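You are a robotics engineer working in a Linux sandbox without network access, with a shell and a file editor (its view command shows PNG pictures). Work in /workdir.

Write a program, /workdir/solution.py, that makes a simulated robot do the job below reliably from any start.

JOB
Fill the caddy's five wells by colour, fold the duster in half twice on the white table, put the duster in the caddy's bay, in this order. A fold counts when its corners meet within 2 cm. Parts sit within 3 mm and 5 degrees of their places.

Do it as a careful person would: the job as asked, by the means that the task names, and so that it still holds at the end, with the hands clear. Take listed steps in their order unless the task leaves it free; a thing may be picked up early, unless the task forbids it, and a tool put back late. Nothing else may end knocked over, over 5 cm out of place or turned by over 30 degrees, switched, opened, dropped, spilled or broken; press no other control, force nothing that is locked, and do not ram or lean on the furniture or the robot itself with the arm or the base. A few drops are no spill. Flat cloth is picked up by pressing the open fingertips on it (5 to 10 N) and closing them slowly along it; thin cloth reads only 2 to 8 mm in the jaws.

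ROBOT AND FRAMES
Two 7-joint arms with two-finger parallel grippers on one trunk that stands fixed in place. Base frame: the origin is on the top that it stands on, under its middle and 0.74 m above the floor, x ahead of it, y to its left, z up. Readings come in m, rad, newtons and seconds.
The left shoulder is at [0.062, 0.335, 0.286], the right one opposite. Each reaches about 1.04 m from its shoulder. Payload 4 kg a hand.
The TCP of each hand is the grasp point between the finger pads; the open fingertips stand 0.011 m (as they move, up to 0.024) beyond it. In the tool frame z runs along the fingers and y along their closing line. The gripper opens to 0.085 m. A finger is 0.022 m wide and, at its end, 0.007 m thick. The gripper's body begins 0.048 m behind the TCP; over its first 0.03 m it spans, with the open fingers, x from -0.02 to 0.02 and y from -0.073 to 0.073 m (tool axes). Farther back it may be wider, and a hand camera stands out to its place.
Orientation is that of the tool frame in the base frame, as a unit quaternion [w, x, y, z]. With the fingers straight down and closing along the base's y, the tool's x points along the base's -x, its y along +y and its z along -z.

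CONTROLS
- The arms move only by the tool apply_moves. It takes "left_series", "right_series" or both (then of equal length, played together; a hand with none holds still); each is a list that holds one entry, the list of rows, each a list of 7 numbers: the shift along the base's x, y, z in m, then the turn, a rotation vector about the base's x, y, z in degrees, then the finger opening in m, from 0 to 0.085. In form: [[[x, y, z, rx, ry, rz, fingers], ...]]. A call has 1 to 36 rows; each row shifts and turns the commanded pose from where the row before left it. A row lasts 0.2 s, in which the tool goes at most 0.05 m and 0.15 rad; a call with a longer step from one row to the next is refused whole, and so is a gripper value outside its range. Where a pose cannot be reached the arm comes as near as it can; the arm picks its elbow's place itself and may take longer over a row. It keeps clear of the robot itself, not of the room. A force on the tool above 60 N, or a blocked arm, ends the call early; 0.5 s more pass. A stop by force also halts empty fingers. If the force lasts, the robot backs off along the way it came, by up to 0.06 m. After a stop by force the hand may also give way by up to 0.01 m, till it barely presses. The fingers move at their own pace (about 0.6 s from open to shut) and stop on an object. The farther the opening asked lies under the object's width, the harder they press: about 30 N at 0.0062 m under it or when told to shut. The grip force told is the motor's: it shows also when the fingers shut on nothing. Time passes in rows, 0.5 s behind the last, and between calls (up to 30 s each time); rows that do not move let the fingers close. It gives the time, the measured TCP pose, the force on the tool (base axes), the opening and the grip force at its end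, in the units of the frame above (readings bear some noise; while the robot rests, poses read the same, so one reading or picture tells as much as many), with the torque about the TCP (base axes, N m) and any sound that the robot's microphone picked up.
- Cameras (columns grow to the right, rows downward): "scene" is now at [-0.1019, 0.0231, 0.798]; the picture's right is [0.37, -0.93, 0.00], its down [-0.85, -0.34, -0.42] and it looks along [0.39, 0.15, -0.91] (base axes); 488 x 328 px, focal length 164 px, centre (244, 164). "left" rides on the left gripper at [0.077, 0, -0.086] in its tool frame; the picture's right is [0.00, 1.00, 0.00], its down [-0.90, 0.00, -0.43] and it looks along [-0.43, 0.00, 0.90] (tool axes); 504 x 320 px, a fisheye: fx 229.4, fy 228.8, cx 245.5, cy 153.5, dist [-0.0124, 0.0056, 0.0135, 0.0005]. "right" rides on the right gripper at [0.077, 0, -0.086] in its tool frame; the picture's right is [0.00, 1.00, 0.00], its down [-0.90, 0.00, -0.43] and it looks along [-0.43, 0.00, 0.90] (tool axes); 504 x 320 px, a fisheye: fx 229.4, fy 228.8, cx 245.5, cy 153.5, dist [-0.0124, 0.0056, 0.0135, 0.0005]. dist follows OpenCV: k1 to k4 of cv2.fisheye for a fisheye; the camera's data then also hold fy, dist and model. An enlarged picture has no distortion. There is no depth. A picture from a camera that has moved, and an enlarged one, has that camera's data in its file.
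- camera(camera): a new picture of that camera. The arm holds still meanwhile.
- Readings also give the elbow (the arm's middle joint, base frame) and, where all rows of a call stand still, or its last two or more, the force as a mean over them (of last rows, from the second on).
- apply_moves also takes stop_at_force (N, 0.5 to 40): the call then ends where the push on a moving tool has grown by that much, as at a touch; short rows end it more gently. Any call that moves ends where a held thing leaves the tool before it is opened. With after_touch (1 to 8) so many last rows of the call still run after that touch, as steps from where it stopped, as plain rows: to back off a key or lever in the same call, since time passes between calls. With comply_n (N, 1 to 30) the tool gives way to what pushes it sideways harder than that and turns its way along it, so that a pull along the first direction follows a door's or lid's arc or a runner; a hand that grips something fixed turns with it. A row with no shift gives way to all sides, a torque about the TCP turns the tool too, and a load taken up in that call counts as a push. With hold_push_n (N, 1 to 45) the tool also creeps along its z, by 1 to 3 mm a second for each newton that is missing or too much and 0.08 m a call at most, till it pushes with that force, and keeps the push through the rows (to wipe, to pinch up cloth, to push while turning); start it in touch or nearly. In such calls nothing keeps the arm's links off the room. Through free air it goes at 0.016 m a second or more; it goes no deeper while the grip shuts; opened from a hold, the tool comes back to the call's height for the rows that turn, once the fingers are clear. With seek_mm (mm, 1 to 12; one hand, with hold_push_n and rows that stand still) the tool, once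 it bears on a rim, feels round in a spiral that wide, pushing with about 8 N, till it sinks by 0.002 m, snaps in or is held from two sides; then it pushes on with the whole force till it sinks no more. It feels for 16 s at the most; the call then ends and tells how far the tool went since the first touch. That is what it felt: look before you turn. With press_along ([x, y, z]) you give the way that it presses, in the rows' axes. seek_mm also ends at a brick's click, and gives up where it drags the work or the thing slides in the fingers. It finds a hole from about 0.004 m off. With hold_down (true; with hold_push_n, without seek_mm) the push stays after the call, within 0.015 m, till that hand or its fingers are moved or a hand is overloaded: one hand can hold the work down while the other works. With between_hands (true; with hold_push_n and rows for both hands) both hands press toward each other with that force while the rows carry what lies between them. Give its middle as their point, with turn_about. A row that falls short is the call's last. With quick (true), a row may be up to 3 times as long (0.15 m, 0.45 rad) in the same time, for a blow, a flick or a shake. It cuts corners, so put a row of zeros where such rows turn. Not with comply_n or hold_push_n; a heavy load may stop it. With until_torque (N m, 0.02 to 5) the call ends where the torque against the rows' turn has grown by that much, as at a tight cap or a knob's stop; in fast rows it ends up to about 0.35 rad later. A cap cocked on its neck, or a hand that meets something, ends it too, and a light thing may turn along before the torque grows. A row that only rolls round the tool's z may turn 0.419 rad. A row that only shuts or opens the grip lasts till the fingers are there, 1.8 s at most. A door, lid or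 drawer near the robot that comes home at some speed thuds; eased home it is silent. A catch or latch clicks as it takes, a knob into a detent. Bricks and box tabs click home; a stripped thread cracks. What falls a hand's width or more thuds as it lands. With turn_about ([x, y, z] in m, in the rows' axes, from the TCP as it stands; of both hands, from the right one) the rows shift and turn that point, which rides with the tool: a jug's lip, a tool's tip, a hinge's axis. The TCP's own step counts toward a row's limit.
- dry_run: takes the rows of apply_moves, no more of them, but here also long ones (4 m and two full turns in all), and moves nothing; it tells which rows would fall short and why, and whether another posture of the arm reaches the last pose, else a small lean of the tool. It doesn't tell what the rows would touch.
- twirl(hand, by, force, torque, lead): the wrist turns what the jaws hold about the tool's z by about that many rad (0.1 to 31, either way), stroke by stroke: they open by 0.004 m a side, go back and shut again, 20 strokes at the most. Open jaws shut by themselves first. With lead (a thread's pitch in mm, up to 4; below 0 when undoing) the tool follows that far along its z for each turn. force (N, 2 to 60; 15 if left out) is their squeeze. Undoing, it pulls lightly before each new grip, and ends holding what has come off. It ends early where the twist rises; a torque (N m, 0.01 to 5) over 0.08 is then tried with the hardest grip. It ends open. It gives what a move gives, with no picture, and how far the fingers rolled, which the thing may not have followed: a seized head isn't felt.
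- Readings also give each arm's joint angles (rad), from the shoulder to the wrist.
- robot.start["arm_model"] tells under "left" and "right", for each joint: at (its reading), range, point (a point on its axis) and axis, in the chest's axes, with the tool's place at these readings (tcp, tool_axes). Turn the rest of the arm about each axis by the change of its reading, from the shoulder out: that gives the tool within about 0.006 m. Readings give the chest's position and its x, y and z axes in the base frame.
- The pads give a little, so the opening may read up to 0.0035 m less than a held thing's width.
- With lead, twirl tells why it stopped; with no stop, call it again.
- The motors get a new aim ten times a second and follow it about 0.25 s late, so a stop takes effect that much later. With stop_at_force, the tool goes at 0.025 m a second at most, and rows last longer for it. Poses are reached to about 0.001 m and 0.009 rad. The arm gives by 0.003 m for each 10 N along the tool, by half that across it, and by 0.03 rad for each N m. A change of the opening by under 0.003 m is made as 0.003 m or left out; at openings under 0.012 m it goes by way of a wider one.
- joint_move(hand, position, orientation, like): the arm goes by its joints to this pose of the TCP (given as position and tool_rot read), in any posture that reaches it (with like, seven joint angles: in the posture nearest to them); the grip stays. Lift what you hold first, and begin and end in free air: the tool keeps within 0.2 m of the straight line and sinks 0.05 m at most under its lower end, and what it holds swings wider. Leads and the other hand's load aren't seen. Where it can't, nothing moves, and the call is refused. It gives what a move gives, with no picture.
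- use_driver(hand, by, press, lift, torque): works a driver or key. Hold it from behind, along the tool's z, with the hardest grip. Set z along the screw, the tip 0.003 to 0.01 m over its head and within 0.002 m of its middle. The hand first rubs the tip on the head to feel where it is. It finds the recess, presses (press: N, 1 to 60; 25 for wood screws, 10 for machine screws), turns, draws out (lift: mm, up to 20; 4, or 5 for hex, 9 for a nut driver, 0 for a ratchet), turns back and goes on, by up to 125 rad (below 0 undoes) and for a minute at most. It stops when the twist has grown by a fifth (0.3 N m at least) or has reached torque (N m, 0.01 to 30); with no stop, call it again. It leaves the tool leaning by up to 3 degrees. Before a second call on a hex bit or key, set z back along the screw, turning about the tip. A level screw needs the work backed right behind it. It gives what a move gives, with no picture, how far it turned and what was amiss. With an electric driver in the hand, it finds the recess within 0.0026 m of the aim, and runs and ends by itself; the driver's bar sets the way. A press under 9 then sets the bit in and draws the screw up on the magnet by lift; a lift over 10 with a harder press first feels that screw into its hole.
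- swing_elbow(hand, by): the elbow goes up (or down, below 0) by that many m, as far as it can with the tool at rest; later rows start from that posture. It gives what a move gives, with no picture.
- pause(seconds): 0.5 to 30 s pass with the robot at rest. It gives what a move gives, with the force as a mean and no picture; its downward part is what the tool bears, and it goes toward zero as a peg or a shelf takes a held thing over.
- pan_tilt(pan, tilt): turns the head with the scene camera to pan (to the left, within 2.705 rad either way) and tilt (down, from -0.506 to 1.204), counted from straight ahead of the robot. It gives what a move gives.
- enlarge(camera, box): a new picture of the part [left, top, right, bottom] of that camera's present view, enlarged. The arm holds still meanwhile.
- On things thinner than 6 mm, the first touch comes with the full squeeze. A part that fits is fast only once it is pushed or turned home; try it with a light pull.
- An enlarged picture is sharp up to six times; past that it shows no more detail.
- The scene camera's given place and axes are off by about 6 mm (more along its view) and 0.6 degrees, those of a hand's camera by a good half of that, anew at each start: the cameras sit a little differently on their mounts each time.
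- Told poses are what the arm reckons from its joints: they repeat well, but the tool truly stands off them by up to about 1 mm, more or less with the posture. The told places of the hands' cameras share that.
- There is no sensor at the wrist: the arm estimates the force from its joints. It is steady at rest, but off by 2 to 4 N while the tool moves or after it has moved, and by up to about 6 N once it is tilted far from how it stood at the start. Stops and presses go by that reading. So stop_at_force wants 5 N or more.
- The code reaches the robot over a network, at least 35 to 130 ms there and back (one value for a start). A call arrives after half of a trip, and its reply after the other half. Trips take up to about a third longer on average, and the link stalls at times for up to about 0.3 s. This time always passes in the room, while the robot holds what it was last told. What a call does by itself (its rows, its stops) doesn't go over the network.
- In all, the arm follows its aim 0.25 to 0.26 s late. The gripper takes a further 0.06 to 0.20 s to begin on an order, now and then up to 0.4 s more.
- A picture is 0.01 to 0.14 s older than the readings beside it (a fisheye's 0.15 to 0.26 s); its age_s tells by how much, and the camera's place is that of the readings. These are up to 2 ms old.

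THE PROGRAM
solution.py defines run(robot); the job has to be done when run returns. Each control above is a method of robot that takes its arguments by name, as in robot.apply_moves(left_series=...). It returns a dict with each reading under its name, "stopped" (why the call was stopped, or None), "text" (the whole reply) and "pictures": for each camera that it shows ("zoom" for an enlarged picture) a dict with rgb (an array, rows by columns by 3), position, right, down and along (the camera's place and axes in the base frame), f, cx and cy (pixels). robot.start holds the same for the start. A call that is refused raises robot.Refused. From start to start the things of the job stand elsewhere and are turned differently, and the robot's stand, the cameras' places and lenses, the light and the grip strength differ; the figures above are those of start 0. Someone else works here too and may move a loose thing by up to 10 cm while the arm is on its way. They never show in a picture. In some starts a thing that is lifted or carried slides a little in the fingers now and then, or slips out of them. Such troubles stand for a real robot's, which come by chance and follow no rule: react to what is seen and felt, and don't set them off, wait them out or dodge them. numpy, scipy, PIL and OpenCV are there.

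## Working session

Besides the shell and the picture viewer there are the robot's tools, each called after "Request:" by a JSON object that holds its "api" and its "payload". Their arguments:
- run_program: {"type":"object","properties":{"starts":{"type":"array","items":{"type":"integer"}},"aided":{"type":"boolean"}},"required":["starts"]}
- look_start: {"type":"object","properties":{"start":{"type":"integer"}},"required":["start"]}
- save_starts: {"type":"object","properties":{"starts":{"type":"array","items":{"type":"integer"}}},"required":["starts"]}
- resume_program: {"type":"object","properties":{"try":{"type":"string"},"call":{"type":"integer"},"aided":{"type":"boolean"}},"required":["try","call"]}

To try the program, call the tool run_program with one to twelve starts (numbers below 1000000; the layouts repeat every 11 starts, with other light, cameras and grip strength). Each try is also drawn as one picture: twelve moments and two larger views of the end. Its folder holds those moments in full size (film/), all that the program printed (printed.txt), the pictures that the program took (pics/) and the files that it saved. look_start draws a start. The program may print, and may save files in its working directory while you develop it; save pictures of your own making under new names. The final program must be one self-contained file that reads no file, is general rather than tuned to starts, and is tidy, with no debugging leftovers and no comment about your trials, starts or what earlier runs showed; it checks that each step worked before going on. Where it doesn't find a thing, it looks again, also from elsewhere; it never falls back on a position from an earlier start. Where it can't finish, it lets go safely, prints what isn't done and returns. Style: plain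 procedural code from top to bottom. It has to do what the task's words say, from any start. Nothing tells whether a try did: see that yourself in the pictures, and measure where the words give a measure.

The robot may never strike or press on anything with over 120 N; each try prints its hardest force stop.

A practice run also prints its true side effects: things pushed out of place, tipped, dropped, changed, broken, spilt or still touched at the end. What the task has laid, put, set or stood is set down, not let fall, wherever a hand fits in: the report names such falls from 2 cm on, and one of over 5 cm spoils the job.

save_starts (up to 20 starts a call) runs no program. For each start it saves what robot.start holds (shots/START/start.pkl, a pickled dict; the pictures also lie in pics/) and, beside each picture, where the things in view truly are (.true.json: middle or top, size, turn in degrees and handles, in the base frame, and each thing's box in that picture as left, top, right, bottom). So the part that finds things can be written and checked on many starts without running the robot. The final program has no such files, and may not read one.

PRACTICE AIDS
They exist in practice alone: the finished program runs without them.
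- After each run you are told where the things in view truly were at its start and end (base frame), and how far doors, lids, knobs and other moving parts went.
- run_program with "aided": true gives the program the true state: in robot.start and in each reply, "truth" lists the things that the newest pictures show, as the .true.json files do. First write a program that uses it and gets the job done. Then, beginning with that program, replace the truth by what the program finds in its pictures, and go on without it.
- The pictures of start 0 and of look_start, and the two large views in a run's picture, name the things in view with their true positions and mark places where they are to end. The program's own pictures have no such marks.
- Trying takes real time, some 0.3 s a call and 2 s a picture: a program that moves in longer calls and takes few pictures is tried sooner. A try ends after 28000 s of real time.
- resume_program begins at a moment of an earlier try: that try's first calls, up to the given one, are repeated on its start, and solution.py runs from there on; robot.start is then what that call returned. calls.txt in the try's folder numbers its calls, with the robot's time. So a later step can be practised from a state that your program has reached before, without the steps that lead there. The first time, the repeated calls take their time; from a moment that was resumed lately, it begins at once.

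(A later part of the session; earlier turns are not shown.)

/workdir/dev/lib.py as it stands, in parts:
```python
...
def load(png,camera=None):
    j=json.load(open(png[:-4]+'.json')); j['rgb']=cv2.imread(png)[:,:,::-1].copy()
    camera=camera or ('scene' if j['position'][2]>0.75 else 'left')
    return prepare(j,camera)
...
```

```bash
cd /workdir; cat runs/088_start92/log.txt | cut -c1-200 | head -150
```

```text
[11 17s] leaflet [ -0.07   0.44 -16.  ] 0.5744 [-0.0938  0.431  -7.1829] 0.2187
[11 17s] table 0.5125 False
[12 17s] wells {'purple': array([0.183 , 0.4913]), 'yellow': array([0.1838, 0.5315]), 'green': array([0.1835, 0.5725]), 'red': array([0.1833, 0.6128]), 'blue': array([0.1838, 0.6588])}
[24 34s] wells {'purple': array([0.1848, 0.4877]), 'yellow': array([0.1851, 0.5299]), 'green': array([0.1854, 0.571 ]), 'red': array([0.1858, 0.6105]), 'blue': array([0.186 , 0.6558])} [-0.0005 -0.000
[25 34s] survey scene purple 0.6553 [ 0.2399 -0.0361  0.    ] [0. 0. 1.]
[25 34s] survey scene yellow 0.8361 [0.383  0.0741 0.    ] [0. 0. 1.]
[25 34s] survey scene green 0.9058 [ 0.0752 -0.1975  0.    ] [0. 0. 1.]
[25 34s] survey scene red 0.8678 [ 0.4076 -0.2323  0.    ] [0. 0. 1.]
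[25 34s] survey scene blue 0.9677 [0.1996 0.048  0.    ] [0. 0. 1.]
[29 42s] landmark left purple 0.8928 [ 0.2268 -0.0413  0.    ]
[30 42s] landmark left yellow 0.9064 [0.3655 0.0664 0.    ]
[31 42s] landmark left green 0.9375 [ 0.0694 -0.1979  0.    ]
[32 42s] landmark left red 0.9217 [ 0.3908 -0.2325  0.    ]
[33 42s] landmark left blue 0.9054 [0.1889 0.0418 0.    ]
[39 55s] landmark right purple 0.8224 [ 0.225  -0.0382  0.    ]
[40 55s] landmark right yellow 0.8098 [0.3623 0.0695 0.    ]
[41 55s] landmark right green 0.9353 [ 0.0687 -0.196   0.    ]
[42 55s] landmark right red 0.9317 [ 0.39   -0.2266  0.    ]
[43 55s] landmark right blue 0.9331 [0.186  0.0445 0.    ]
[43 55s] mount right [ 0.002   0.0019 -0.0005 -0.0007 -0.0029 -0.0091]
[46 60s] landmark scene purple 0.7972 [ 0.2374 -0.0368  0.    ]
[47 60s] landmark scene yellow 0.9256 [0.3822 0.0738 0.    ]
[48 60s] landmark scene green 0.9468 [ 0.0755 -0.1974  0.    ]
[49 60s] landmark scene red 0.9215 [ 0.4069 -0.2321  0.    ]
[50 60s] landmark scene blue 0.9742 [0.1992 0.0482 0.    ]
[50 60s] mount scene [-0.0011  0.0003  0.0168  0.0112 -0.0079  0.0014]
[54 65s] side [ 0.3813 -0.445 ] [ 0.3813 -0.452 ]
[54 65s] mount [-0.0157 -0.0037  0.0135  0.0164 -0.0252 -0.0011] [ 0.3813 -0.452 ]
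[56 68s] leaflet [-0.07  0.35 -8.  ] 0.631 [-0.0712  0.3956  0.1768] 0.3017
[56 68s] table 0.49 False
[56 68s] edges [(array([ 0.491, -0.   ]), 180), (array([ 0.491, -0.   ]), 180), (array([ 0.27 , -0.452]), 90)]
[56 68s] plan purple well left
[60 75s] survey left yellow 0.8695 [0.3638 0.0667 0.    ] [0. 0. 1.]
[60 75s] survey left green 0.8813 [ 0.0678 -0.1971  0.    ] [0. 0. 1.]
[60 75s] survey left red 0.0 None None
[60 75s] survey left blue 0.674 [0.1864 0.0456 0.    ] [0. 0. 1.]
[61 75s] close purple 0.9124 [ 0.2255 -0.041   0.    ] [0. 0. 1.]
[65 82s] between 0.8749 [ 0.0006 -0.0011]
[67 85s] grip True 0.0244 [-0.0002  0.      0.0003]
[70 93s] STOP apply_moves stopped in row 27 (left hand): the held thing left the tool; the commanded pose is now the measured one
[71 94s] slipped purple [ 0.3268  0.4682  0.1414 57.512  17.9821 -0.5     0.    ]
[74 98s] survey left purple 0.7533 [0.3501 0.5045 0.0165] [-0.113  -0.9936  0.    ]
[74 98s] survey left yellow 0.0 None None
[74 98s] survey left green 0.0 None None
[74 98s] survey left red 0.0 None None
[74 98s] survey left blue 0.0 None None
[84 108s] fallen purple ([np.float64(0.3469968549634113), np.float64(0.4668391015890102), np.float64(0.0125), np.float64(265.31035171729656), 90], np.float64(0.5724425601959229)) [  0.3496   0.4803   
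[84 108s] plan purple stand left
[88 112s] survey left yellow 0.6956 [0.192  0.5411 0.014 ] [-0.2636 -0.9646  0.    ]
[88 112s] survey left green 0.7291 [0.2413 0.5819 0.    ] [0. 0. 1.]
[88 112s] survey left red 0.0 None None
[88 112s] survey left blue 0.0 None None
[89 112s] close purple 0.9405 [0.3474 0.4496 0.0384] [ 0.075   0.97   -0.2311]
[94 121s] grip True 0.0244 [-0.0001 -0.0008  0.0001]
[100 135s] held [-0.0049 -1.3104] 0.6504 [-0.0053] 0.6387
[101 137s] STOP apply_moves stopped in row 4 (left hand): the arm was blocked (hand on something outside); the commanded pose is now the measured one
[104 140s] plan purple well left
[108 145s] survey left yellow 0.8563 [0.3656 0.0686 0.    ] [0. 0. 1.]
[108 145s] survey left green 0.0 None None
[108 145s] survey left red 0.0 None None
[108 145s] survey left blue 0.9024 [0.1898 0.0441 0.    ] [0. 0. 1.]
[109 145s] close purple 0.872 [0.3737 0.0344 0.0125] [-0.0174 -0.9998  0.    ]
[119 152s] fallen purple ([np.float64(0.3731923312351735), np.float64(0.0024214815646483694), np.float64(0.0125), np.float64(269.85427758688115), 90], np.float64(0.9671760487556458)) [np.float64(0.373
[119 152s] plan purple stand left
[123 157s] survey left yellow 0.8371 [0.3649 0.072  0.    ] [0. 0. 1.]
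[123 157s] survey left green 0.0 None None
[123 157s] survey left red 0.0 None None
[123 157s] survey left blue 0.8922 [0.1887 0.0448 0.    ] [0. 0. 1.]
[124 157s] close purple 0.9376 [0.3734 0.0345 0.0125] [-0.0103 -0.9999  0.    ]
[129 167s] grip True 0.0248 [ 0.0001  0.0003 -0.0003]
[134 176s] held [0.0097 2.644 ] 0.2096 [0.0085] 0.1783
[138 183s] plan purple well left
[142 188s] survey left yellow 0.8288 [0.3647 0.0673 0.    ] [0. 0. 1.]
[142 188s] survey left green 0.0 None None
[142 188s] survey left red 0.0 None None
[142 188s] survey left blue 0.0 None None
[143 188s] close purple 0.9168 [ 0.361  -0.0405  0.    ] [0. 0. 1.]
[147 194s] between 0.878 [ 0.    -0.001]
[149 197s] grip True 0.0248 [-0.0005 -0.0002  0.    ]
[154 207s] well 0.3829 [0.1858 0.4852] [ 0.001  -0.0025]
[155 207s] held [ 0.039  15.5816] 0.7942 [0.0435] 0.6027
[160 216s] held [ 0.0037 -8.5345] 0.8618 [0.0014] 0.6002
[164 220s] plan purple well left
[168 223s] survey left yellow 0.0 None None
[168 223s] survey left green 0.0 None None
[168 223s] survey left red 0.0 None None
[168 223s] survey left blue 0.0 None None
[169 223s] close purple 0.9064 [0.1563 0.2018 0.    ] [0. 0. 1.]
[173 229s] between 0.8734 [-0.0001 -0.0004]
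[175 232s] grip True 0.0244 [-0.0007 -0.      0.0004]
[178 236s] STOP apply_moves stopped in row 11 (left hand): the held thing left the tool; the commanded pose is now the measured one
[179 237s] slipped purple [ 0.1942  0.3052  0.1744  5.9442 18.2009  0.1395  0.    ]
[182 241s] survey left purple 0.8412 [0.1695 0.2836 0.0125] [-0.9458 -0.3247  0.    ]
[182 241s] survey left yellow 0.0 None None
[182 241s] survey left green 0.0 None None
[182 241s] survey left red 0.0 None None
[182 241s] survey left blue 0.9486 [0.184  0.0455 0.    ] [0. 0. 1.]
[192 250s] fallen purple ([np.float64(0.1420575648637135), np.float64(0.2736877078511877), np.float64(0.0125), np.float64(199.5849059963214), 90], np.float64(0.9801333236694336)) [np.float64(0.1420575
[192 250s] plan purple lay right
[195 255s] DRY right hand would fall short: row 30 (row 30: the arm would meet the robot's body; short by 0.013 m and 0.017 rad; no clear posture reaches the last pose from here)
[196 255s] DRY right hand would fall short: row 30 (row 30: the arm would meet the robot's body; short by 0.009 m and 0.017 rad; no clear posture reaches the last pose from here; it does with the tool
[206 267s] fallen purple ([np.float64(0.14196789325273704), np.float64(0.2735406789545651), np.float64(0.0125), np.float64(199.6152639275402), 90], np.float64(0.9788034844398499)) [np.float64(0.141967
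[206 267s] plan purple lay right
[209 270s] DRY right hand would fall short: row 30 (row 30: the arm would meet the robot's body; short by 0.013 m and 0.017 rad; no clear posture reaches the last pose from here)
[210 270s] DRY right hand would fall short: row 30 (row 30: the arm would meet the robot's body; short by 0.009 m and 0.017 rad; no clear posture reaches the last pose from here; it does with the tool
[220 282s] fallen purple ([np.float64(0.141918285311085), np.float64(0.2737625310658192), np.float64(0.0125), np.float64(199.6445250849055), 90], np.float64(0.9875399160385132)) [np.float64(0.14191828
[220 282s] plan purple lay right
[223 285s] DRY right hand would fall short: row 30 (row 30: the arm would meet the robot's body; short by 0.013 m and 0.017 rad; no clear posture reaches the last pose from here)
[224 285s] DRY right hand would fall short: row 30 (row 30: the arm would meet the robot's body; short by 0.01 m and 0.017 rad; no clear posture reaches the last pose from here; it does with the tool 
[234 296s] fallen purple ([np.float64(0.14224365871646258), np.float64(0.2734291548472709), np.float64(0.0125), np.float64(199.61578681688738), 90], np.float64(0.9765826153755188)) [np.float64(0.14224
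[234 296s] plan purple lay right
[237 301s] DRY right hand would fall short: row 30 (row 30: the arm would meet the robot's body; short by 0.013 m and 0.017 rad; no clear posture reaches the last pose from here)
[238 301s] DRY right hand would fall short: row 30 (row 30: the arm would meet the robot's body; short by 0.009 m and 0.017 rad; no clear posture reaches the last pose from here; it does with the tool
[248 313s] fallen purple ([np.float64(0.1422107449618258), np.float64(0.27372633303843763), np.float64(0.0125), np.float64(199.58159983742783), 90], np.float64(0.9794887590408325)) [np.float64(0.14221
[248 313s] plan purple lay right
[251 316s] DRY right hand would fall short: row 30 (row 30: the arm would meet the robot's body; short by 0.013 m and 0.017 rad; no clear posture reaches the last pose from here)
[252 316s] DRY right hand would fall short: row 30 (row 30: the arm would meet the robot's body; short by 0.009 m and 0.017 rad; no clear posture reaches the last pose from here; it does with the tool
[262 328s] fallen purple ([np.float64(0.14172579713232353), np.float64(0.2736315313736454), np.float64(0.0125), np.float64(199.71466709550927), 90], np.float64(0.9861631679534912)) [np.float64(0.14172
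[262 328s] plan purple lay right
[265 332s] DRY right hand would fall short: row 30 (row 30: the arm would meet the robot's body; short by 0.014 m and 0.017 rad; no clear posture reaches the last pose from here)
[266 332s] DRY right hand would fall short: row 30 (row 30: the arm would meet the robot's body; short by 0.01 m and 0.017 rad; no clear posture reaches the last pose from here; it does with the tool 
[276 343s] fallen purple ([np.float64(0.14220641130839495), np.float64(0.27348461335038166), np.float64(0.0125), np.float64(199.80511601000055), 90], np.float64(0.9723239231109619)) [np.float64(0.1422
[276 343s] plan purple lay right
[279 347s] DRY right hand would fall short: row 30 (row 30: the arm would meet the robot's body; short by 0.013 m and 0.017 rad; no clear posture reaches the last pose from here)
[280 347s] DRY right hand would fall short: row 30 (row 30: the arm would meet the robot's body; short by 0.009 m and 0.017 rad; no clear posture reaches the last pose from here; it does with the tool
[290 359s] fallen purple ([np.float64(0.14193200076799822), np.float64(0.27352880575585214), np.float64(0.0125), np.float64(199.62056886391974), 90], np.float64(0.97475656747818)) [np.float64(0.141932
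[290 359s] plan purple lay right
[293 362s] DRY right hand would fall short: row 30 (row 30: the arm would meet the robot's body; short by 0.013 m and 0.017 rad; no clear posture reaches the last pose from here)
[294 362s] DRY right hand would fall short: row 30 (row 30: the arm would meet the robot's body; short by 0.009 m and 0.017 rad; no clear posture reaches the last pose from here; it does with the tool
[304 374s] fallen purple ([np.float64(0.14221543998813713), np.float64(0.2737511126913285), np.float64(0.0125), np.float64(199.61480951623756), 90], np.float64(0.981967716217041)) [np.float64(0.142215
[304 374s] plan purple lay right
[307 378s] DRY right hand would fall short: row 30 (row 30: the arm would meet the robot's body; short by 0.013 m and 0.017 rad; no clear posture reaches the last pose from here)
[308 378s] DRY right hand would fall short: row 30 (row 30: the arm would meet the robot's body; short by 0.009 m and 0.017 rad; no clear posture reaches the last pose from here; it does with the tool
[318 389s] fallen purple ([np.float64(0.14203629173490162), np.float64(0.2735471986357215), np.float64(0.0125), np.float64(199.61979921079867), 90], np.float64(0.9754014301300049)) [np.float64(0.14203
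[318 389s] plan purple lay right
[321 393s] DRY right hand would fall short: row 30 (row 30: the arm would meet the robot's body; short by 0.013 m and 0.017 rad; no clear posture reaches the last pose from here)
[322 393s] DRY right hand would fall short: row 30 (row 30: the arm would meet the robot's body; short by 0.009 m and 0.017 rad; no clear posture reaches the last pose from here; it does with the tool
[332 404s] fallen purple ([np.float64(0.14184455896311995), np.float64(0.2734088505102232), np.float64(0.0125), np.float64(199.61608696012956), 90], np.float64(0.9840495276451111)) [np.float64(0.14184
[332 404s] plan purple lay right
[335 408s] DRY right hand would fall short: row 30 (row 30: the arm would meet the robot's body; short by 0.013 m and 0.017 rad; no clear posture reaches the last pose from here)
[336 408s] DRY right hand would fall short: row 30 (row 30: the arm would meet the robot's body; short by 0.01 m and 0.017 rad; no clear posture reaches the last pose from here; it does with the tool 
[346 419s] fallen purple ([np.float64(0.14193403119439732), np.float64(0.27365665573685094), np.float64(0.0125), np.float64(199.72501225910554), 90], np.float64(0.97501793384552)) [np.float64(0.141934
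[346 419s] plan purple lay right
[349 423s] DRY right hand would fall short: row 30 (row 30: the arm would meet the robot's body; short by 0.013 m and 0.017 rad; no clear posture reaches the last pose from here)
[350 423s] DRY right hand would fall short: row 30 (row 30: the arm would meet the robot's body; short by 0.01 m and 0.017 rad; no clear posture reaches the last pose from here; it does with the tool 
[360 434s] fallen purple ([np.float64(0.14223029951915742), np.float64(0.273598578207249), np.float64(0.0125), np.float64(199.5510661901981), 90], np.float64(0.9735560703277588)) [np.float64(0.1422302
[360 434s] plan purple lay right
[363 438s] DRY right hand would fall short: row 30 (row 30: the arm would meet the robot's body; short by 0.013 m and 0.017 rad; no clear posture reaches the last pose from here)
[364 438s] DRY right hand would fall short: row 30 (row 30: the arm would meet the robot's body; short by 0.009 m and 0.017 rad; no clear posture reaches the last pose from here; it does with the tool
[374 450s] fallen purple ([np.float64(0.1422304862644557), np.float64(0.2736023285642814), np.float64(0.0125), np.float64(199.57813654417342), 90], np.float64(0.9759390044212342)) [np.float64(0.142230
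```

```bash
cd /workdir; cat src/f_wells.py
```

```text
# ---------------------------------------------------------------- filling the wells

# Leans of the tool at which a part can be stood on the table, and those that only let it be moved.
STANDING_LEANS = (35, 45, 20, 0, -20, -35, -55, -65, -75)
LYING_LEANS = (90, 75, 60, 105, 120, -90, -105, -120)
HOVER = 0.13  # at this height the fingertips pass over every part


def over_well(part, lean, z):
    """The pose over the part's well: the jaws close across the row, the wrist is on its empty end."""
    row = S["wells"]["blue"] - S["wells"]["purple"]
    return wound(S["near"], make_pose(S["wells"][part["colour"]], z, heading(row), lean, opening=0.0))


def lean_for(part):
    """The least lean at which the arm gets down to the part's well with room to spare."""
    for lean in (12, 18, 24, 30, 35, 40):
        poses = [over_well(part, lean, z) for z in (part["grip"], 0.12)]
        if posture(S["near"], poses)[2].min() > 0.06:
            return lean
    raise Stuck(f"the {part['colour']} well is out of reach")


def tilt_toward(axis, yaw):
    return np.degrees(np.arctan2(axis[:2] @ toward(yaw), axis[2]))


def grip_pose(hand, part, foot, axis, yaw, lean):
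    """The pose that grips the part; on a fallen one, the fingertips stay just off the ground."""
    place = foot + axis * part["grip"]
    if not upright(axis):
        tips = 0.0235 * np.cos(np.radians(lean)) + 0.011 * abs(np.sin(np.radians(lean)))
        place = place - 0.01 * axis + at(toward(yaw) * 0.01 * np.sin(np.radians(lean)), tips + 0.003 - part["radius"])
    opening = 2 * part["radius"] + (0.024 if upright(axis) else 0.016)
    return wound(hand, make_pose(place, place[2], yaw, lean, opening=opening))


def grips(hand, part, foot, axis, leans):
    """Poses that grip the part so that it is upright at one of the tool's leans, the clearest first."""
    outward = heading(foot[:2] - S["shoulder"][hand][:2])
    yaws = outward + np.arange(-150, 151, 15) if upright(axis) else heading(axis) + np.array([0, 180])
    things = obstacles(but=part["colour"], duster=False)
    ways = []
    for yaw, (rank, lean) in itertools.product(yaws, enumerate(leans)):
        lean += tilt_toward(axis, yaw)
        if -58 < lean < 41:
            pose = grip_pose(hand, part, foot, axis, yaw, lean)
            path = np.array([changed(pose, (0, 0, dz)) for dz in (0, 0.04, 0.08, 0.11)])
            if posture(hand, path)[2].min() > 0.03:
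                gap = min(gap_to_things(path, things), gap_to_robot(hand, path).min())
                turning = abs(pose[3] - S["aim"][hand][3]) + abs(wrap(yaw - outward)) + 25 * rank
                if gap > 0.002 and gap_to_table(path).min() > 0.008:
                    ways.append((min(gap, gap_to_things(path, S["heap"]) + 0.01, 0.03) - turning * 2e-5, pose))
    return [pose for _, pose in sorted(ways, key=lambda way: -way[0])]


def holds(hand, part):
    return -0.005 < width(hand) - 2 * part["radius"] < 0.003


def held_at(hand, pose=None):
    """Foot and axis of the part in the jaws, as the hand stands or would stand at pose."""
    pose = measured(hand) if pose is None else pose
    return pose[:3] + axes_of(pose) @ S["held"][0], axes_of(pose) @ S["held"][1]


def look_closely(hand, part):
    """Measures the part anew from where the hand stands; tells how far it is off, or None if it's gone."""
    colour = part["colour"]
    foot, axis = S["loose"][colour]
    middle = foot + axis * middle_of(part)
    pic = look(hand, around(middle, 0.045 if upright(axis) else 0.06, 0, part["height"]))
    if upright(axis):
        score, foot, axis = find_part(pic, part, foot, 0.05)
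    else:
        tilt = np.degrees(np.arccos(axis[2]))
        u, score = climb(lambda u: overlap(pic, part, *placed(part, at(u, middle[2]), u[2], tilt)),
                         [*middle[:2], heading(axis)], [0.003, 0.003, 4])
        foot, axis = placed(part, at(u, middle[2]), u[2], tilt)
    trace("close", colour, score, foot, axis)
    if score > 0.62:
        S["loose"][colour] = foot, axis
        return np.linalg.norm(foot + axis * middle_of(part) - middle)
    score, foot, axis = find_part(look(hand), part, middle, 0.25)
    trace("wide", colour, score, foot, axis)
    if score > 0.35:
        S["loose"][colour] = foot, axis
    else:
        S["ruled out"].append(middle[:2])
        del S["loose"][colour]
    return None


def take(hand, part, poses):
    """Looks at the part from close by and grips it in one of the poses; tells whether the jaws hold it."""
    colour = part["colour"]
    was_upright = upright(S["loose"][colour][1])
    pose = next((pose for pose in poses[:4] if travel(hand, changed(pose, z=HOVER), least=HOVER)), None)
    if pose is None:
        return False
    rest()
    note_parts(look(hand), pose, 0.25, but=colour)
    off = look_closely(hand, part)
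    if off is None or off > 0.025 or upright(S["loose"][colour][1]) != was_upright:
        return False
    foot, axis = S["loose"][colour]
    yaw = pose[3] if was_upright else pose[3] + wrap(2 * (heading(axis) - pose[3])) / 2
    pose = grip_pose(hand, part, foot, axis, yaw, pose[4])
    above = changed(pose, z=HOVER)
    if gap_to_things(np.linspace(above, pose, 5), obstacles(but=colour, duster=False)) < 0:
        return False
    S["aim"][hand] = measured(hand)
    down = move(hand, above, changed(pose, z=part["height"] + 0.03)) and move(hand, pose, pose, stop_at_force=12)
    rest()
    if down and was_upright:
        pic = look(hand, around(foot, 0.03, 0, part["height"]))
        xy, score = climb(lambda u: overlap(pic, part, at(u, foot[2]), UP), foot[:2], [0.002, 0.002])
        trace("between", score, xy - foot[:2])
        down = score > 0.5 and np.linalg.norm(xy - foot[:2]) < 0.009
    if down:
        move(hand, changed(pose, opening=2 * part["radius"] + 0.004), changed(pose, opening=0.0))
        rest()
    trace("grip", down, width(hand), measured(hand)[:3] - pose[:3])
    if not (down and holds(hand, part)):
        grip(hand, pose[6])
        move(hand, changed(S["aim"][hand], z=above[2]))
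        return False
    axes = measured_axes(hand)
    S["held"] = axes.T @ (foot - S["now"][hand + "_position"]) * [1, 0, 1], unit(axes.T @ axis * [1, 0, 1])
    del S["loose"][colour]
    S["ruled out"].clear()
    return True


def lowest_hang(part):
    """How far under the TCP the part's foot may slide before the jaws lose it."""
    return max(top for top, radius, _, _ in part["shape"] if radius > 850 * part["radius"]) / 1000 + 0.005


def lost(hand, part):
    """Tells whether the part has left the jaws, and if so looks where it has come to rest."""
    if holds(hand, part):
        return False
    trace("slipped", part["colour"], measured(hand))
    now = S["aim"][hand]
    move(hand, changed(now, opening=0.06), changed(now, z=max(now[2], 0.16), opening=0.06))
    rest(1.5)
    note_parts(look(hand), now, 0.3)
    return True


def refit_held(hand, part):
    """Measures how the part has slid and turned in the jaws; tells whether it still sits well."""
    foot, axis = held_at(hand)
    now, axes = measured(hand), measured_axes(hand)
    pic = look(hand, np.concatenate([around(p, 0.03, p[2], p[2]) for p in (foot - 0.04 * axis, foot + part["height"] * axis)]))

    def moved(u):
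        turn = Rotation.from_rotvec(axes[:, 1] * np.radians(u[1])).as_matrix()
        return now[:3] + turn @ (foot - axis * u[0] - now[:3]), turn @ axis

    def match(u):
        return overlap(pic, part, *moved(u)) - 0.002 * abs(u[1])

    slides = np.arange(0, 0.045, 0.005)
    u, score = climb(match, max(itertools.product(slides, range(-30, 31, 10)), key=match), [0.002, 3])
    v, straight = climb(lambda v: match([v[0], 0]), [max(slides, key=lambda slide: match([slide, 0]))], [0.002])
    trace("held", u, score, v, straight)
    if abs(u[1]) < 4 or score < straight + 0.08:
        u = [v[0], 0]
    foot, axis = moved(u)
    S["held"] = axes.T @ (foot - now[:3]), axes.T @ axis
    return u[1] == 0 and u[0] < 0.016


def carry(hand, part, goal):
    """Takes the part in the jaws to goal, low and slowly; tells whether it is still there."""
    hang, now = lowest_hang(part), S["aim"][hand]
    move(hand, changed(now, z=max(now[2] + 0.02, hang + 0.012)), step=0.02)
    for _ in range(2):
        if not holds(hand, part) or travel(hand, goal, load=hang, least=hang + 0.012, step=0.025):
            break
        raise_elbow(hand)
    rest()
    if lost(hand, part):
        return False
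    if np.abs(S["aim"][hand] - goal)[:3].max() > 0.02:
        raise Stuck(f"there is no clear way for the {part['name']}")
    return True


def draw_from_wall(part):
    """Rolls a part that lies against a wall of the caddy away from it, between open fingers just over the wall."""
    hand = S["near"]
    foot, axis = S["loose"][part["colour"]]
    middle, inward = foot + axis * middle_of(part), toward(heading(axis) + 90)
    inward = inward * np.sign(inward @ (bay_frame()[0] - middle[:2])) * (1 if ground(middle) else -1)
    for lean, turn in itertools.product((0, 15, -15, 30, -30), (0, 180)):
        pose = grip_pose(hand, part, foot, axis, heading(axis) + turn, lean)
        pose[2] += WELL_TOP - ground(middle) - 0.0015
        path = np.array([changed(pose, z=HOVER), pose, changed(pose, inward * 0.05)])
        if fits(hand, path, S["tall"]) and travel(hand, path[0], least=HOVER):
            if move(hand, changed(pose, (0, 0, 0.02))) and move(hand, pose, stop_at_force=8):
                move(hand, path[2], step=0.004, stop_at_force=15)
            rest(1.0)
            move(hand, changed(S["aim"][hand], z=HOVER))
            return True
    return False


def nudge(part):
    """Pushes a part that can't be gripped toward open table with shut fingers; tells whether there was a way."""
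    foot, axis = S["loose"][part["colour"]]
    middle, things = (foot + axis * middle_of(part))[:2], obstacles(but=part["colour"], duster=False)
    near = np.vstack([things[:, :3], robot_feet() + [0, 0, 0.015], [[S["edge"], middle[1], 0.05]]])

    def room(way):
        return (np.linalg.norm(middle + 0.09 * way - near[:, :2], axis=1) - near[:, 2]).min()

    for way, hand, lean in itertools.product(sorted(CIRCLE, key=lambda way: -room(way))[:24], HANDS, (0, 20, 35)):
        behind = middle - way * (part["radius"] + 0.016 + abs(axis[:2] @ way) * part["height"] / 2)
        for yaw in heading(way) + np.array([180, 90, -90, 0]):
            pose = wound(hand, make_pose(behind + 0.024 * np.sin(np.radians(lean)) * toward(yaw), 0.03, yaw, lean, opening=0.0))
            path = np.array([changed(pose, z=HOVER), pose, changed(pose, 0.05 * way), changed(pose, 0.1 * way)])
            if fits(hand, path, things, gap=0.002):
                park(other(hand))
                if travel(hand, path[0], least=HOVER):
                    trace("nudge", hand, path[1], way)
                    if move(hand, changed(pose, z=0.06)) and move(hand, pose, stop_at_force=8):
                        move(hand, path[3], step=0.004, stop_at_force=10)
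                    move(hand, changed(S["aim"][hand], z=HOVER))
                    return True
    return False


def release(hand, part):
    grip(hand, 2 * part["radius"] + 0.014)
    move(hand, changed(S["aim"][hand], z=max(S["aim"][hand][2], part["height"] + 0.05)))


def free_spots(near):
    """Places on the open table, the roomiest and nearest first."""
    spots = np.array(list(itertools.product(np.arange(0.16, S["edge"] - 0.1, 0.04), np.arange(-0.24, 0.25, 0.04))))
    things = obstacles()
    room = (np.linalg.norm(spots[:, None] - things[:, :2], axis=2) - things[:, 2]).min(1)
    cost = np.linalg.norm(spots - near[:2], axis=1) - 5 * np.minimum(room, 0.08)
    return [spots[k] for k in np.argsort(cost) if room[k] > 0.035]


def choose_grip(part, foot, axis):
    """The hand and poses that bring the part furthest: to its well, else upright, else to another place."""
    hands = (S["near"], other(S["near"]))
    options = [("well", hands[0], [lean_for(part)])] if upright(axis) else []
    options += [(aim, hand, leans) for aim, leans in (("stand", STANDING_LEANS), ("lay", LYING_LEANS)) for hand in hands]
    for aim, hand, leans in options:
        poses = grips(hand, part, foot, axis, leans)
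        if poses:
            return aim, hand, poses
    return None, None, []


def set_aside(hand, part, stand):
    """Sets the part in the jaws down on the open table, upright or flat, where it is better to take."""
    now = measured(hand)
    tilt = tilt_toward(held_at(hand)[1], now[3])
    lean = now[4] - tilt + (0 if stand else 90 * np.sign(tilt))
    things = obstacles()
    options = itertools.product(free_spots(now), sorted(range(-150, 151, 30), key=abs))
    for spot, turn in sorted(options, key=lambda option: abs(lean * np.sin(np.radians(option[1]))) > 35):
        pose = wound(hand, make_pose(spot, 0, heading(spot - S["shoulder"][hand][:2]) + turn, lean, opening=0.0))
        foot, axis = held_at(hand, pose)
        pose[:3] += at(spot, 0 if stand else part["radius"]) - foot
        foot, axis = held_at(hand, pose)
        path = np.array([changed(pose, (0, 0, dz), opening=0.06) for dz in (0, 0.05, 0.1)])
        next_leans = [lean_for(part)] if stand else STANDING_LEANS
        if fits(hand, path, things) and gap_to_table(path).min() > 0.008 and grips(S["near"], part, foot, axis, next_leans):
            break
    else:
        raise Stuck(f"there is no room to set the {part['name']} down")
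    if carry(hand, part, changed(pose, z=max(pose[2] + 0.03, lowest_hang(part) + 0.015))):
        refit_held(hand, part)
        pose[4] -= np.clip(tilt_toward(held_at(hand)[1], pose[3]), -25, 25) if stand else 0
        foot, axis = held_at(hand, pose)
        pose[2] += (0 if stand else part["radius"]) - foot[2]
        foot, axis = held_at(hand, pose)
        move(hand, changed(pose, z=max(pose[2] + 0.012, S["aim"][hand][2])), changed(pose, (0, 0, 0.012)), step=0.02)
        move(hand, changed(pose, (0, 0, -0.01)), step=0.003, stop_at_force=6)
        release(hand, part)
        S["loose"][part["colour"]] = foot, axis


def match_in_well(pic, part, well, z=WELL_FLOOR):
    wall = part["radius"] * 1000 + 4.5
    sunk = dict(part, shape=((18, wall, wall, LABEL),) + tuple(row for row in part["shape"] if row[0] > 18))
    return overlap(pic, sunk, at(well, z), UP)


def seated(part):
    """Whether the near hand's camera shows the part standing on its well's floor."""
    well = S["wells"][part["colour"]]
    pic = look(S["near"], around(well, 0.04, 0, part["height"] + 0.02))
    down, perched = (match_in_well(pic, part, well, z) for z in (WELL_FLOOR, WELL_FLOOR + 0.012))
    trace("seated", down, perched)
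    return down > max(perched, 0.55) or down > max(perched + 0.12, 0.45)


def found_in_well(part):
    """Looks from the side whether a part that is missing stands in its well."""
    if not view(S["near"], at(S["wells"][part["colour"]], 0.03), 0.25, 35, (0, 30, -30, 60, -60)):
        return False
    refind_wells(look(S["near"]))
    return seated(part)


def follow_caddy(pic):
    """Measures anew where the filled caddy stands, by the parts in its wells; tells whether they showed."""
    wells = np.array([S["wells"][part["colour"]] for part in PARTS])
    middle = wells.mean(0)

    def moved(u):
        return middle + u[:2] + turned(wells - middle, u[2])

    def match(u):
        return np.mean(sorted(match_in_well(pic, part, well) for part, well in zip(PARTS, moved(u)))[2:])

    starts = [np.zeros(3)]
    if match(starts[0]) > 0.55:
        trace("caddy stays", match(starts[0]))
        return True
    for part, well in zip(PARTS, wells):
        _, _, stats, centres = cv2.connectedComponentsWithStats((colour_map(pic, part["colour"]) > 0.5).astype(np.uint8))
        for index in 1 + np.argsort(-stats[1:, cv2.CC_STAT_AREA])[:2]:
            xy = on_level(pic, centres[index], middle_of(part))[:2]
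            starts += [np.append(xy - middle - turned(well - middle, turn), turn) for turn in range(-30, 31, 5)]
    u, score = climb(match, max(starts, key=match), [0.003, 0.003, 1.5])
    trace("caddy", match(starts[0]), u, score)
    if score > 0.55:
        S["wells"] = {part["colour"]: well for part, well in zip(PARTS, moved(u))}
    return score > 0.55


def follow_well(part):
    """Measures the part's well from over it and moves the others with it; tells whether it was where expected."""
    hand, well = S["near"], S["wells"][part["colour"]]
    xy, score = find_well(look(hand, around(well, 0.035, 0, WELL_TOP)), part, well, 0.012)
    trace("well", score, xy, xy - well)
    if score > 0.25:
        S["wells"] = {colour: place + xy - well for colour, place in S["wells"].items()}
        return True
    move(hand, changed(S["aim"][hand], z=0.22), step=0.025)
    rest()
    refind_wells(look(hand))
    return False


def put_in_well(part):
    """Carries the part in the jaws to its well and sets it in."""
    hand, colour = S["near"], part["colour"]
    lean = measured(hand)[4] - tilt_toward(held_at(hand)[1], measured(hand)[3])
    for _ in range(3):
        if not carry(hand, part, over_well(part, lean, lowest_hang(part) + WELL_TOP + 0.025)):
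            return
        ready = follow_well(part)
        if ready:
            break
    if not (refit_held(hand, part) and ready):
        set_aside(hand, part, True)
        return
    well = S["wells"][colour]
    S["aim"][hand] = measured(hand)
    above = changed(S["aim"][hand], at(well, WELL_TOP + 0.012) - held_at(hand)[0])
    move(hand, above, above, step=0.02)
    if lost(hand, part):
        return
    for _ in range(3):
        off = well - held_at(hand)[0][:2]
        trace("above", off)
        if np.linalg.norm(off) < 0.0004:
            break
        move(hand, changed(S["aim"][hand], (*off * 0.8, -0.002)))
    move(hand, changed(S["aim"][hand], (0, 0, WELL_FLOOR - held_at(hand)[0][2])), step=0.003, stop_at_force=7)
    trace("down", held_at(hand)[0] - at(well, 0), S["now"]["stopped"], S["now"][hand + "_force"])
    for search in ({}, {"seek_mm": 4}):
        if held_at(hand)[0][2] > 0.014 and holds(hand, part):
            play({hand: np.array([S["aim"][hand]] * 3)}, hold_push_n=8, press_along=[0, 0, -1], **search)
            trace("push", search, held_at(hand)[0] - at(well, 0), S["now"]["text"][-200:])
    if held_at(hand)[0][2] > 0.017 and holds(hand, part):
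        set_aside(hand, part, True)
        return
    well = held_at(hand)[0][:2]
    release(hand, part)
    rest()
    S["wells"][colour] = well
    if seated(part):
        S["filled"].add(colour)
    else:
        S["loose"][colour] = placed(part, at(well, 0.04), 0, 30)


def fill_wells():
    for part in PARTS:
        colour = part["colour"]
        for attempt in range(24):
            if attempt and colour not in S["loose"] and found_in_well(part):
                S["filled"].add(colour)
                break
            if colour not in S["loose"]:
                survey([part])
            if colour not in S["loose"]:
                S["ruled out"].clear()
                continue
            if not upright(S["loose"][colour][1]) and not study_fallen(part):
                del S["loose"][colour]
                continue
            aim, hand, poses = choose_grip(part, *S["loose"][colour])
            trace("plan", colour, aim, hand)
            if aim is None:
                if not any(shift(part) for shift in ((nudge, draw_from_wall) if attempt % 3 == 2 else (draw_from_wall, nudge))):
                    raise Stuck(f"the {part['name']} can't be gripped where it is")
                continue
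            park(other(hand))
            if take(hand, part, poses):
                if aim == "well":
                    put_in_well(part)
                else:
                    set_aside(hand, part, aim == "stand")
            if colour in S["filled"]:
                survey([])
                break
        else:
            raise Stuck(f"the {part['name']} did not get into its well")
```

```bash
cd /workdir; cat > dev/w7.py <<'EOF'
import re,glob,pickle,os,numpy as np
np.set_printoptions(precision=2,suppress=True,linewidth=200)
for d in sorted(glob.glob('runs/08[458]_start*')):
    L=open(d+'/log.txt').read().split('\n')
    for i,l in enumerate(L):
        if '] second' in l:
            hand=l.split()[3]; n=int(l[1:].split()[0])
            ats=sorted(int(f.split('/at')[1][:-4]) for f in glob.glob(d+'/at*.pkl'))
            k=max(a for a in ats if a<n); mid=min(a for a in ats if a>n)
            J=[np.array(pickle.load(open(d+'/at%d.pkl'%a,'rb'))['now'][hand+'_joint angles']) for a in (k,mid)]
            bad=any('at its end' in x for x in L[i:i+6])
            print(d[5:],hand,l.split(hand)[1][:20],J[0][:3],J[1],'BAD' if bad else '')
EOF
python3 dev/w7.py; diff dev/src_085/b_arm.py src/b_arm.py; grep -n "def take_by_faces" -B22 -A22 dev/src_085/i_fold.py; python3 -c "
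import pickle;d=pickle.load(open('/workdir/shots/0/start.pkl','rb'));print(d['arm_model']['right']['range'])"
```

```text
084_start55 right  [ 0.368 -0.507] [-0 [-0.97 -0.15  0.03] [-0.01  0.21  0.15  2.15 -0.04  0.79  0.16] 
084_start58 right  [ 0.3681 -0.5061] [ [-1.22 -0.15 -0.17] [-0.13  0.21 -0.03  2.14  0.01  0.79  0.11] 
084_start59 right  [ 0.3843 -0.4573] [ [-0.81 -0.15  0.16] [ 0.33  0.24  0.34  2.12 -0.11  0.8   0.11] 
084_start60 right  [ 0.3761 -0.507 ] [ [-1.12 -0.16 -0.1 ] [-0.06  0.23  0.06  2.13 -0.01  0.78  0.12] 
084_start62 right  [ 0.3754 -0.5071] [ [-1.13 -0.15 -0.1 ] [-0.06  0.23  0.05  2.11 -0.01  0.8   0.1 ] 
084_start63 left  [0.4266 0.459 ] [0. [-0.39 -0.2   0.48] [ 0.58  0.37  0.72  2.   -0.31  0.89  0.3 ] 
084_start64 right  [ 0.3928 -0.407 ] [ [-0.81 -0.16  0.16] [ 0.44  0.26  0.3   2.08 -0.1   0.81 -0.09] 
085_start71 right  [ 0.3705 -0.506 ] [ [-0.96 -0.15  0.03] [ 0.06  0.21  0.2   2.15 -0.06  0.78  0.2 ] 
085_start71 right  [ 0.383 -0.506] [-0 [-1.11 -0.15 -0.09] [-0.05  0.24  0.08  2.11 -0.02  0.79  0.12] 
085_start72 right  [ 0.3786 -0.5072] [ [-1.02 -0.15 -0.02] [-0.04  0.23  0.09  2.12 -0.03  0.79  0.15] 
085_start74 left  [0.4143 0.4571] [0. [-0.71 -0.17  0.24] [ 0.4   0.3   0.45  2.04 -0.18  0.84  0.15] 
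085_start74 left  [0.4147 0.457 ] [0. [-0.72 -0.17  0.23] [ 0.4   0.31  0.45  2.03 -0.18  0.84  0.15] 
085_start75 right  [ 0.3776 -0.4061] [ [-0.78 -0.16  0.17] [ 0.47  0.25  0.34  2.11 -0.11  0.81 -0.08] 
085_start75 right  [ 0.3804 -0.406 ] [ [-0.62 -0.17  0.3 ] [ 0.66  0.26  0.55  2.12 -0.18  0.81 -0.  ] 
085_start75 right  [ 0.3827 -0.4061] [ [-0.52 -0.18  0.38] [ 0.8   0.28  0.73  2.1  -0.24  0.85  0.07] 
085_start77 right  [ 0.3791 -0.5061] [ [-0.96 -0.16  0.03] [ 0.08  0.23  0.23  2.12 -0.07  0.79  0.14] 
085_start77 right  [ 0.3773 -0.506 ] [ [-0.75 -0.16  0.2 ] [ 0.25  0.23  0.42  2.14 -0.13  0.79  0.27] 
085_start77 right  [ 0.3703 -0.5062] [ [-0.7  -0.17  0.24] [ 0.31  0.22  0.51  2.15 -0.14  0.81  0.24] 
085_start78 right  [ 0.3926 -0.5061] [ [-0.68 -0.18  0.26] [ 0.24  0.25  0.43  2.09 -0.15  0.82  0.29] 
085_start78 right  [ 0.3732 -0.506 ] [ [-0.87 -0.16  0.11] [ 0.11  0.22  0.27  2.14 -0.08  0.79  0.2 ] 
085_start79 left  [0.4089 0.457 ] [-0 [-0.92 -0.16  0.07] [ 0.55  0.15  0.56  2.31 -0.17  0.45  0.13] 
085_start80 right  [ 0.3757 -0.5041] [ [-0.68 -0.17  0.26] [ 0.31  0.24  0.5   2.14 -0.16  0.8   0.29] 
085_start85 left  [0.4139 0.4581] [-0 [-0.9  -0.16  0.08] [ 0.22  0.3   0.22  2.02 -0.09  0.83  0.02] 
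088_start101 left  [0.4115 0.4551] [-0 [-0.85 -0.15  0.12] [ 0.56  0.15  0.57  2.29 -0.17  0.46  0.12] 
088_start88 right  [ 0.3247 -0.507 ] [ [-0.39 -0.2   0.48] [ 0.28  0.12  0.47  2.28 -0.08  0.76  0.23] 
088_start89 right  [ 0.375  -0.5081] [ [-0.12 -0.24  0.66] [ 2.18 -0.35  2.14  2.15  0.4   0.84 -0.29] BAD
088_start90 left  [0.4082 0.457 ] [0. [-0.84 -0.17  0.13] [ 0.58  0.13  0.59  2.31 -0.17  0.46  0.15] 
088_start91 right  [ 0.3291 -0.506 ] [ [-0.13 -0.23  0.66] [ 1.96 -0.25  1.96  2.28  0.34  0.79 -0.22] BAD
088_start91 right  [ 0.3313 -0.5061] [ [-0.45 -0.18  0.43] [ 0.38  0.14  0.56  2.27 -0.09  0.75  0.27] 
088_start93 right  [ 0.3323 -0.5072] [ [-0.12 -0.23  0.67] [ 1.96 -0.25  1.97  2.27  0.33  0.81 -0.25] BAD
088_start93 right  [ 0.3304 -0.5071] [ [-0.21 -0.22  0.6 ] [ 2.02 -0.23  2.06  2.27  0.29  0.78 -0.17] BAD
088_start94 right  [ 0.3252 -0.5041] [ [-0.2  -0.22  0.62] [ 1.98 -0.23  2.03  2.29  0.3   0.77 -0.18] BAD
088_start95 right  [ 0.3304 -0.507 ] [ [-0.68 -0.17  0.26] [ 0.29  0.13  0.48  2.27 -0.09  0.75  0.27] 
088_start96 left  [0.4148 0.4551] [0. [-0.94 -0.15  0.05] [ 0.18  0.29  0.17  2.02 -0.06  0.83  0.04] 
97c97
<                    2.85 - np.abs(roll)], axis=0)
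---
>                    2.85 - np.abs(roll), 2.98 - np.abs(np.radians(heading(span.T)))], axis=0)
235-    """Whether the hand can take the poses, clear of things and, but for its fingers, of the table."""
236-    centres, radii = balls_at(poses)
237-    gaps = np.hypot(np.maximum(beyond_edges(centres), 0), np.maximum(centres[..., 2], 0)) - radii
238-    return gaps[:, 6:].min() > 0.004 and fits(hand, poses, obstacles(duster=False), 0.05)
239-
240-
241-def face_grips(edge, out, bite, least_tilt):
242-    """The ways to take by its faces, about bite deep, cloth whose edge stands out over the table's toward out."""
243-    spot = at_brink(edge, out)
244-    if beyond_edges(spot + 0.01 * out) - beyond_edges(spot) < 0.007 or not -0.004 < (edge - spot) @ out - bite < 0.009:
245-        return
246-    for tilt, lean, hand, turn in itertools.product(range(55, least_tilt - 1, -10), (0, -15, 15), (S["near"], other(S["near"])), (90, -90)):
247-        yaw = wound(hand, edgewise(spot, 0, heading(out) + turn, lean, out, 0, 0))[3]
248-        dip = min(0.036 - OPEN * np.sin(np.radians(tilt)), -0.022)
249-        reach = [edgewise(spot + off * out, z, yaw, lean, out, tilt, OPEN)
250-                 for off, z in ((bite + 0.012, 0.05), (bite + 0.012, dip), (0.014, dip), (0, dip + 0.008), (0, 0.002))]
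251-        if posture(hand, np.array(reach))[2].min() > 0.05 and clear_at_brink(hand, through(reach[0], reach[1:])):
252-            shut = np.array([edgewise(spot, 0.002, yaw, lean, out, tilt, opening) for opening in (*np.linspace(0.07, 0.014, 7), 0)])
253-            if clear_at_brink(hand, shut):
254-                yield {"hand": hand, "spot": spot, "out": out, "yaw": yaw, "lean": lean, "tilt": tilt, "reach": reach, "shut": shut}
255-
256-
257:def take_by_faces(seen, grip):
258-    """Makes the grip at the table's edge, if the duster still lies as seen; tells whether the jaws hold it."""
259-    hand = grip["hand"]
260-    park(other(hand))
261-    if not (travel(hand, grip["reach"][0]) and unmoved(seen)):
262-        return False
263-    if move(hand, *grip["reach"][1:], step=0.025):
264-        peek("under", hand)
265-        play({hand: grip["shut"]})
266-        rest(1.0)
267-        trace("taken", width(hand))
268-        peek("taken", hand)
269-        if holding(hand):
270-            return True
271-    move(hand, changed(S["aim"][hand], opening=OPEN), *grip["reach"][1::-1], step=0.025)
272-    return False
273-
274-
275-def slide_to_brink(seen, corners, table_edge, edges, suits):
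276-    """Slides the duster until one of its edges (place, way out, bite) stands over the table's and its corners suit.
277-
278-    Gives where its corners then ought to be, or None if there is no way.
279-    """
[[-3.05433, 3.05433], [-2.19911, 2.19911], [-3.05433, 3.05433], [0.03491, 2.53073], [-3.05433, 3.05433], [-2.04204, 2.04204], [-3.05433, 3.05433]]
```

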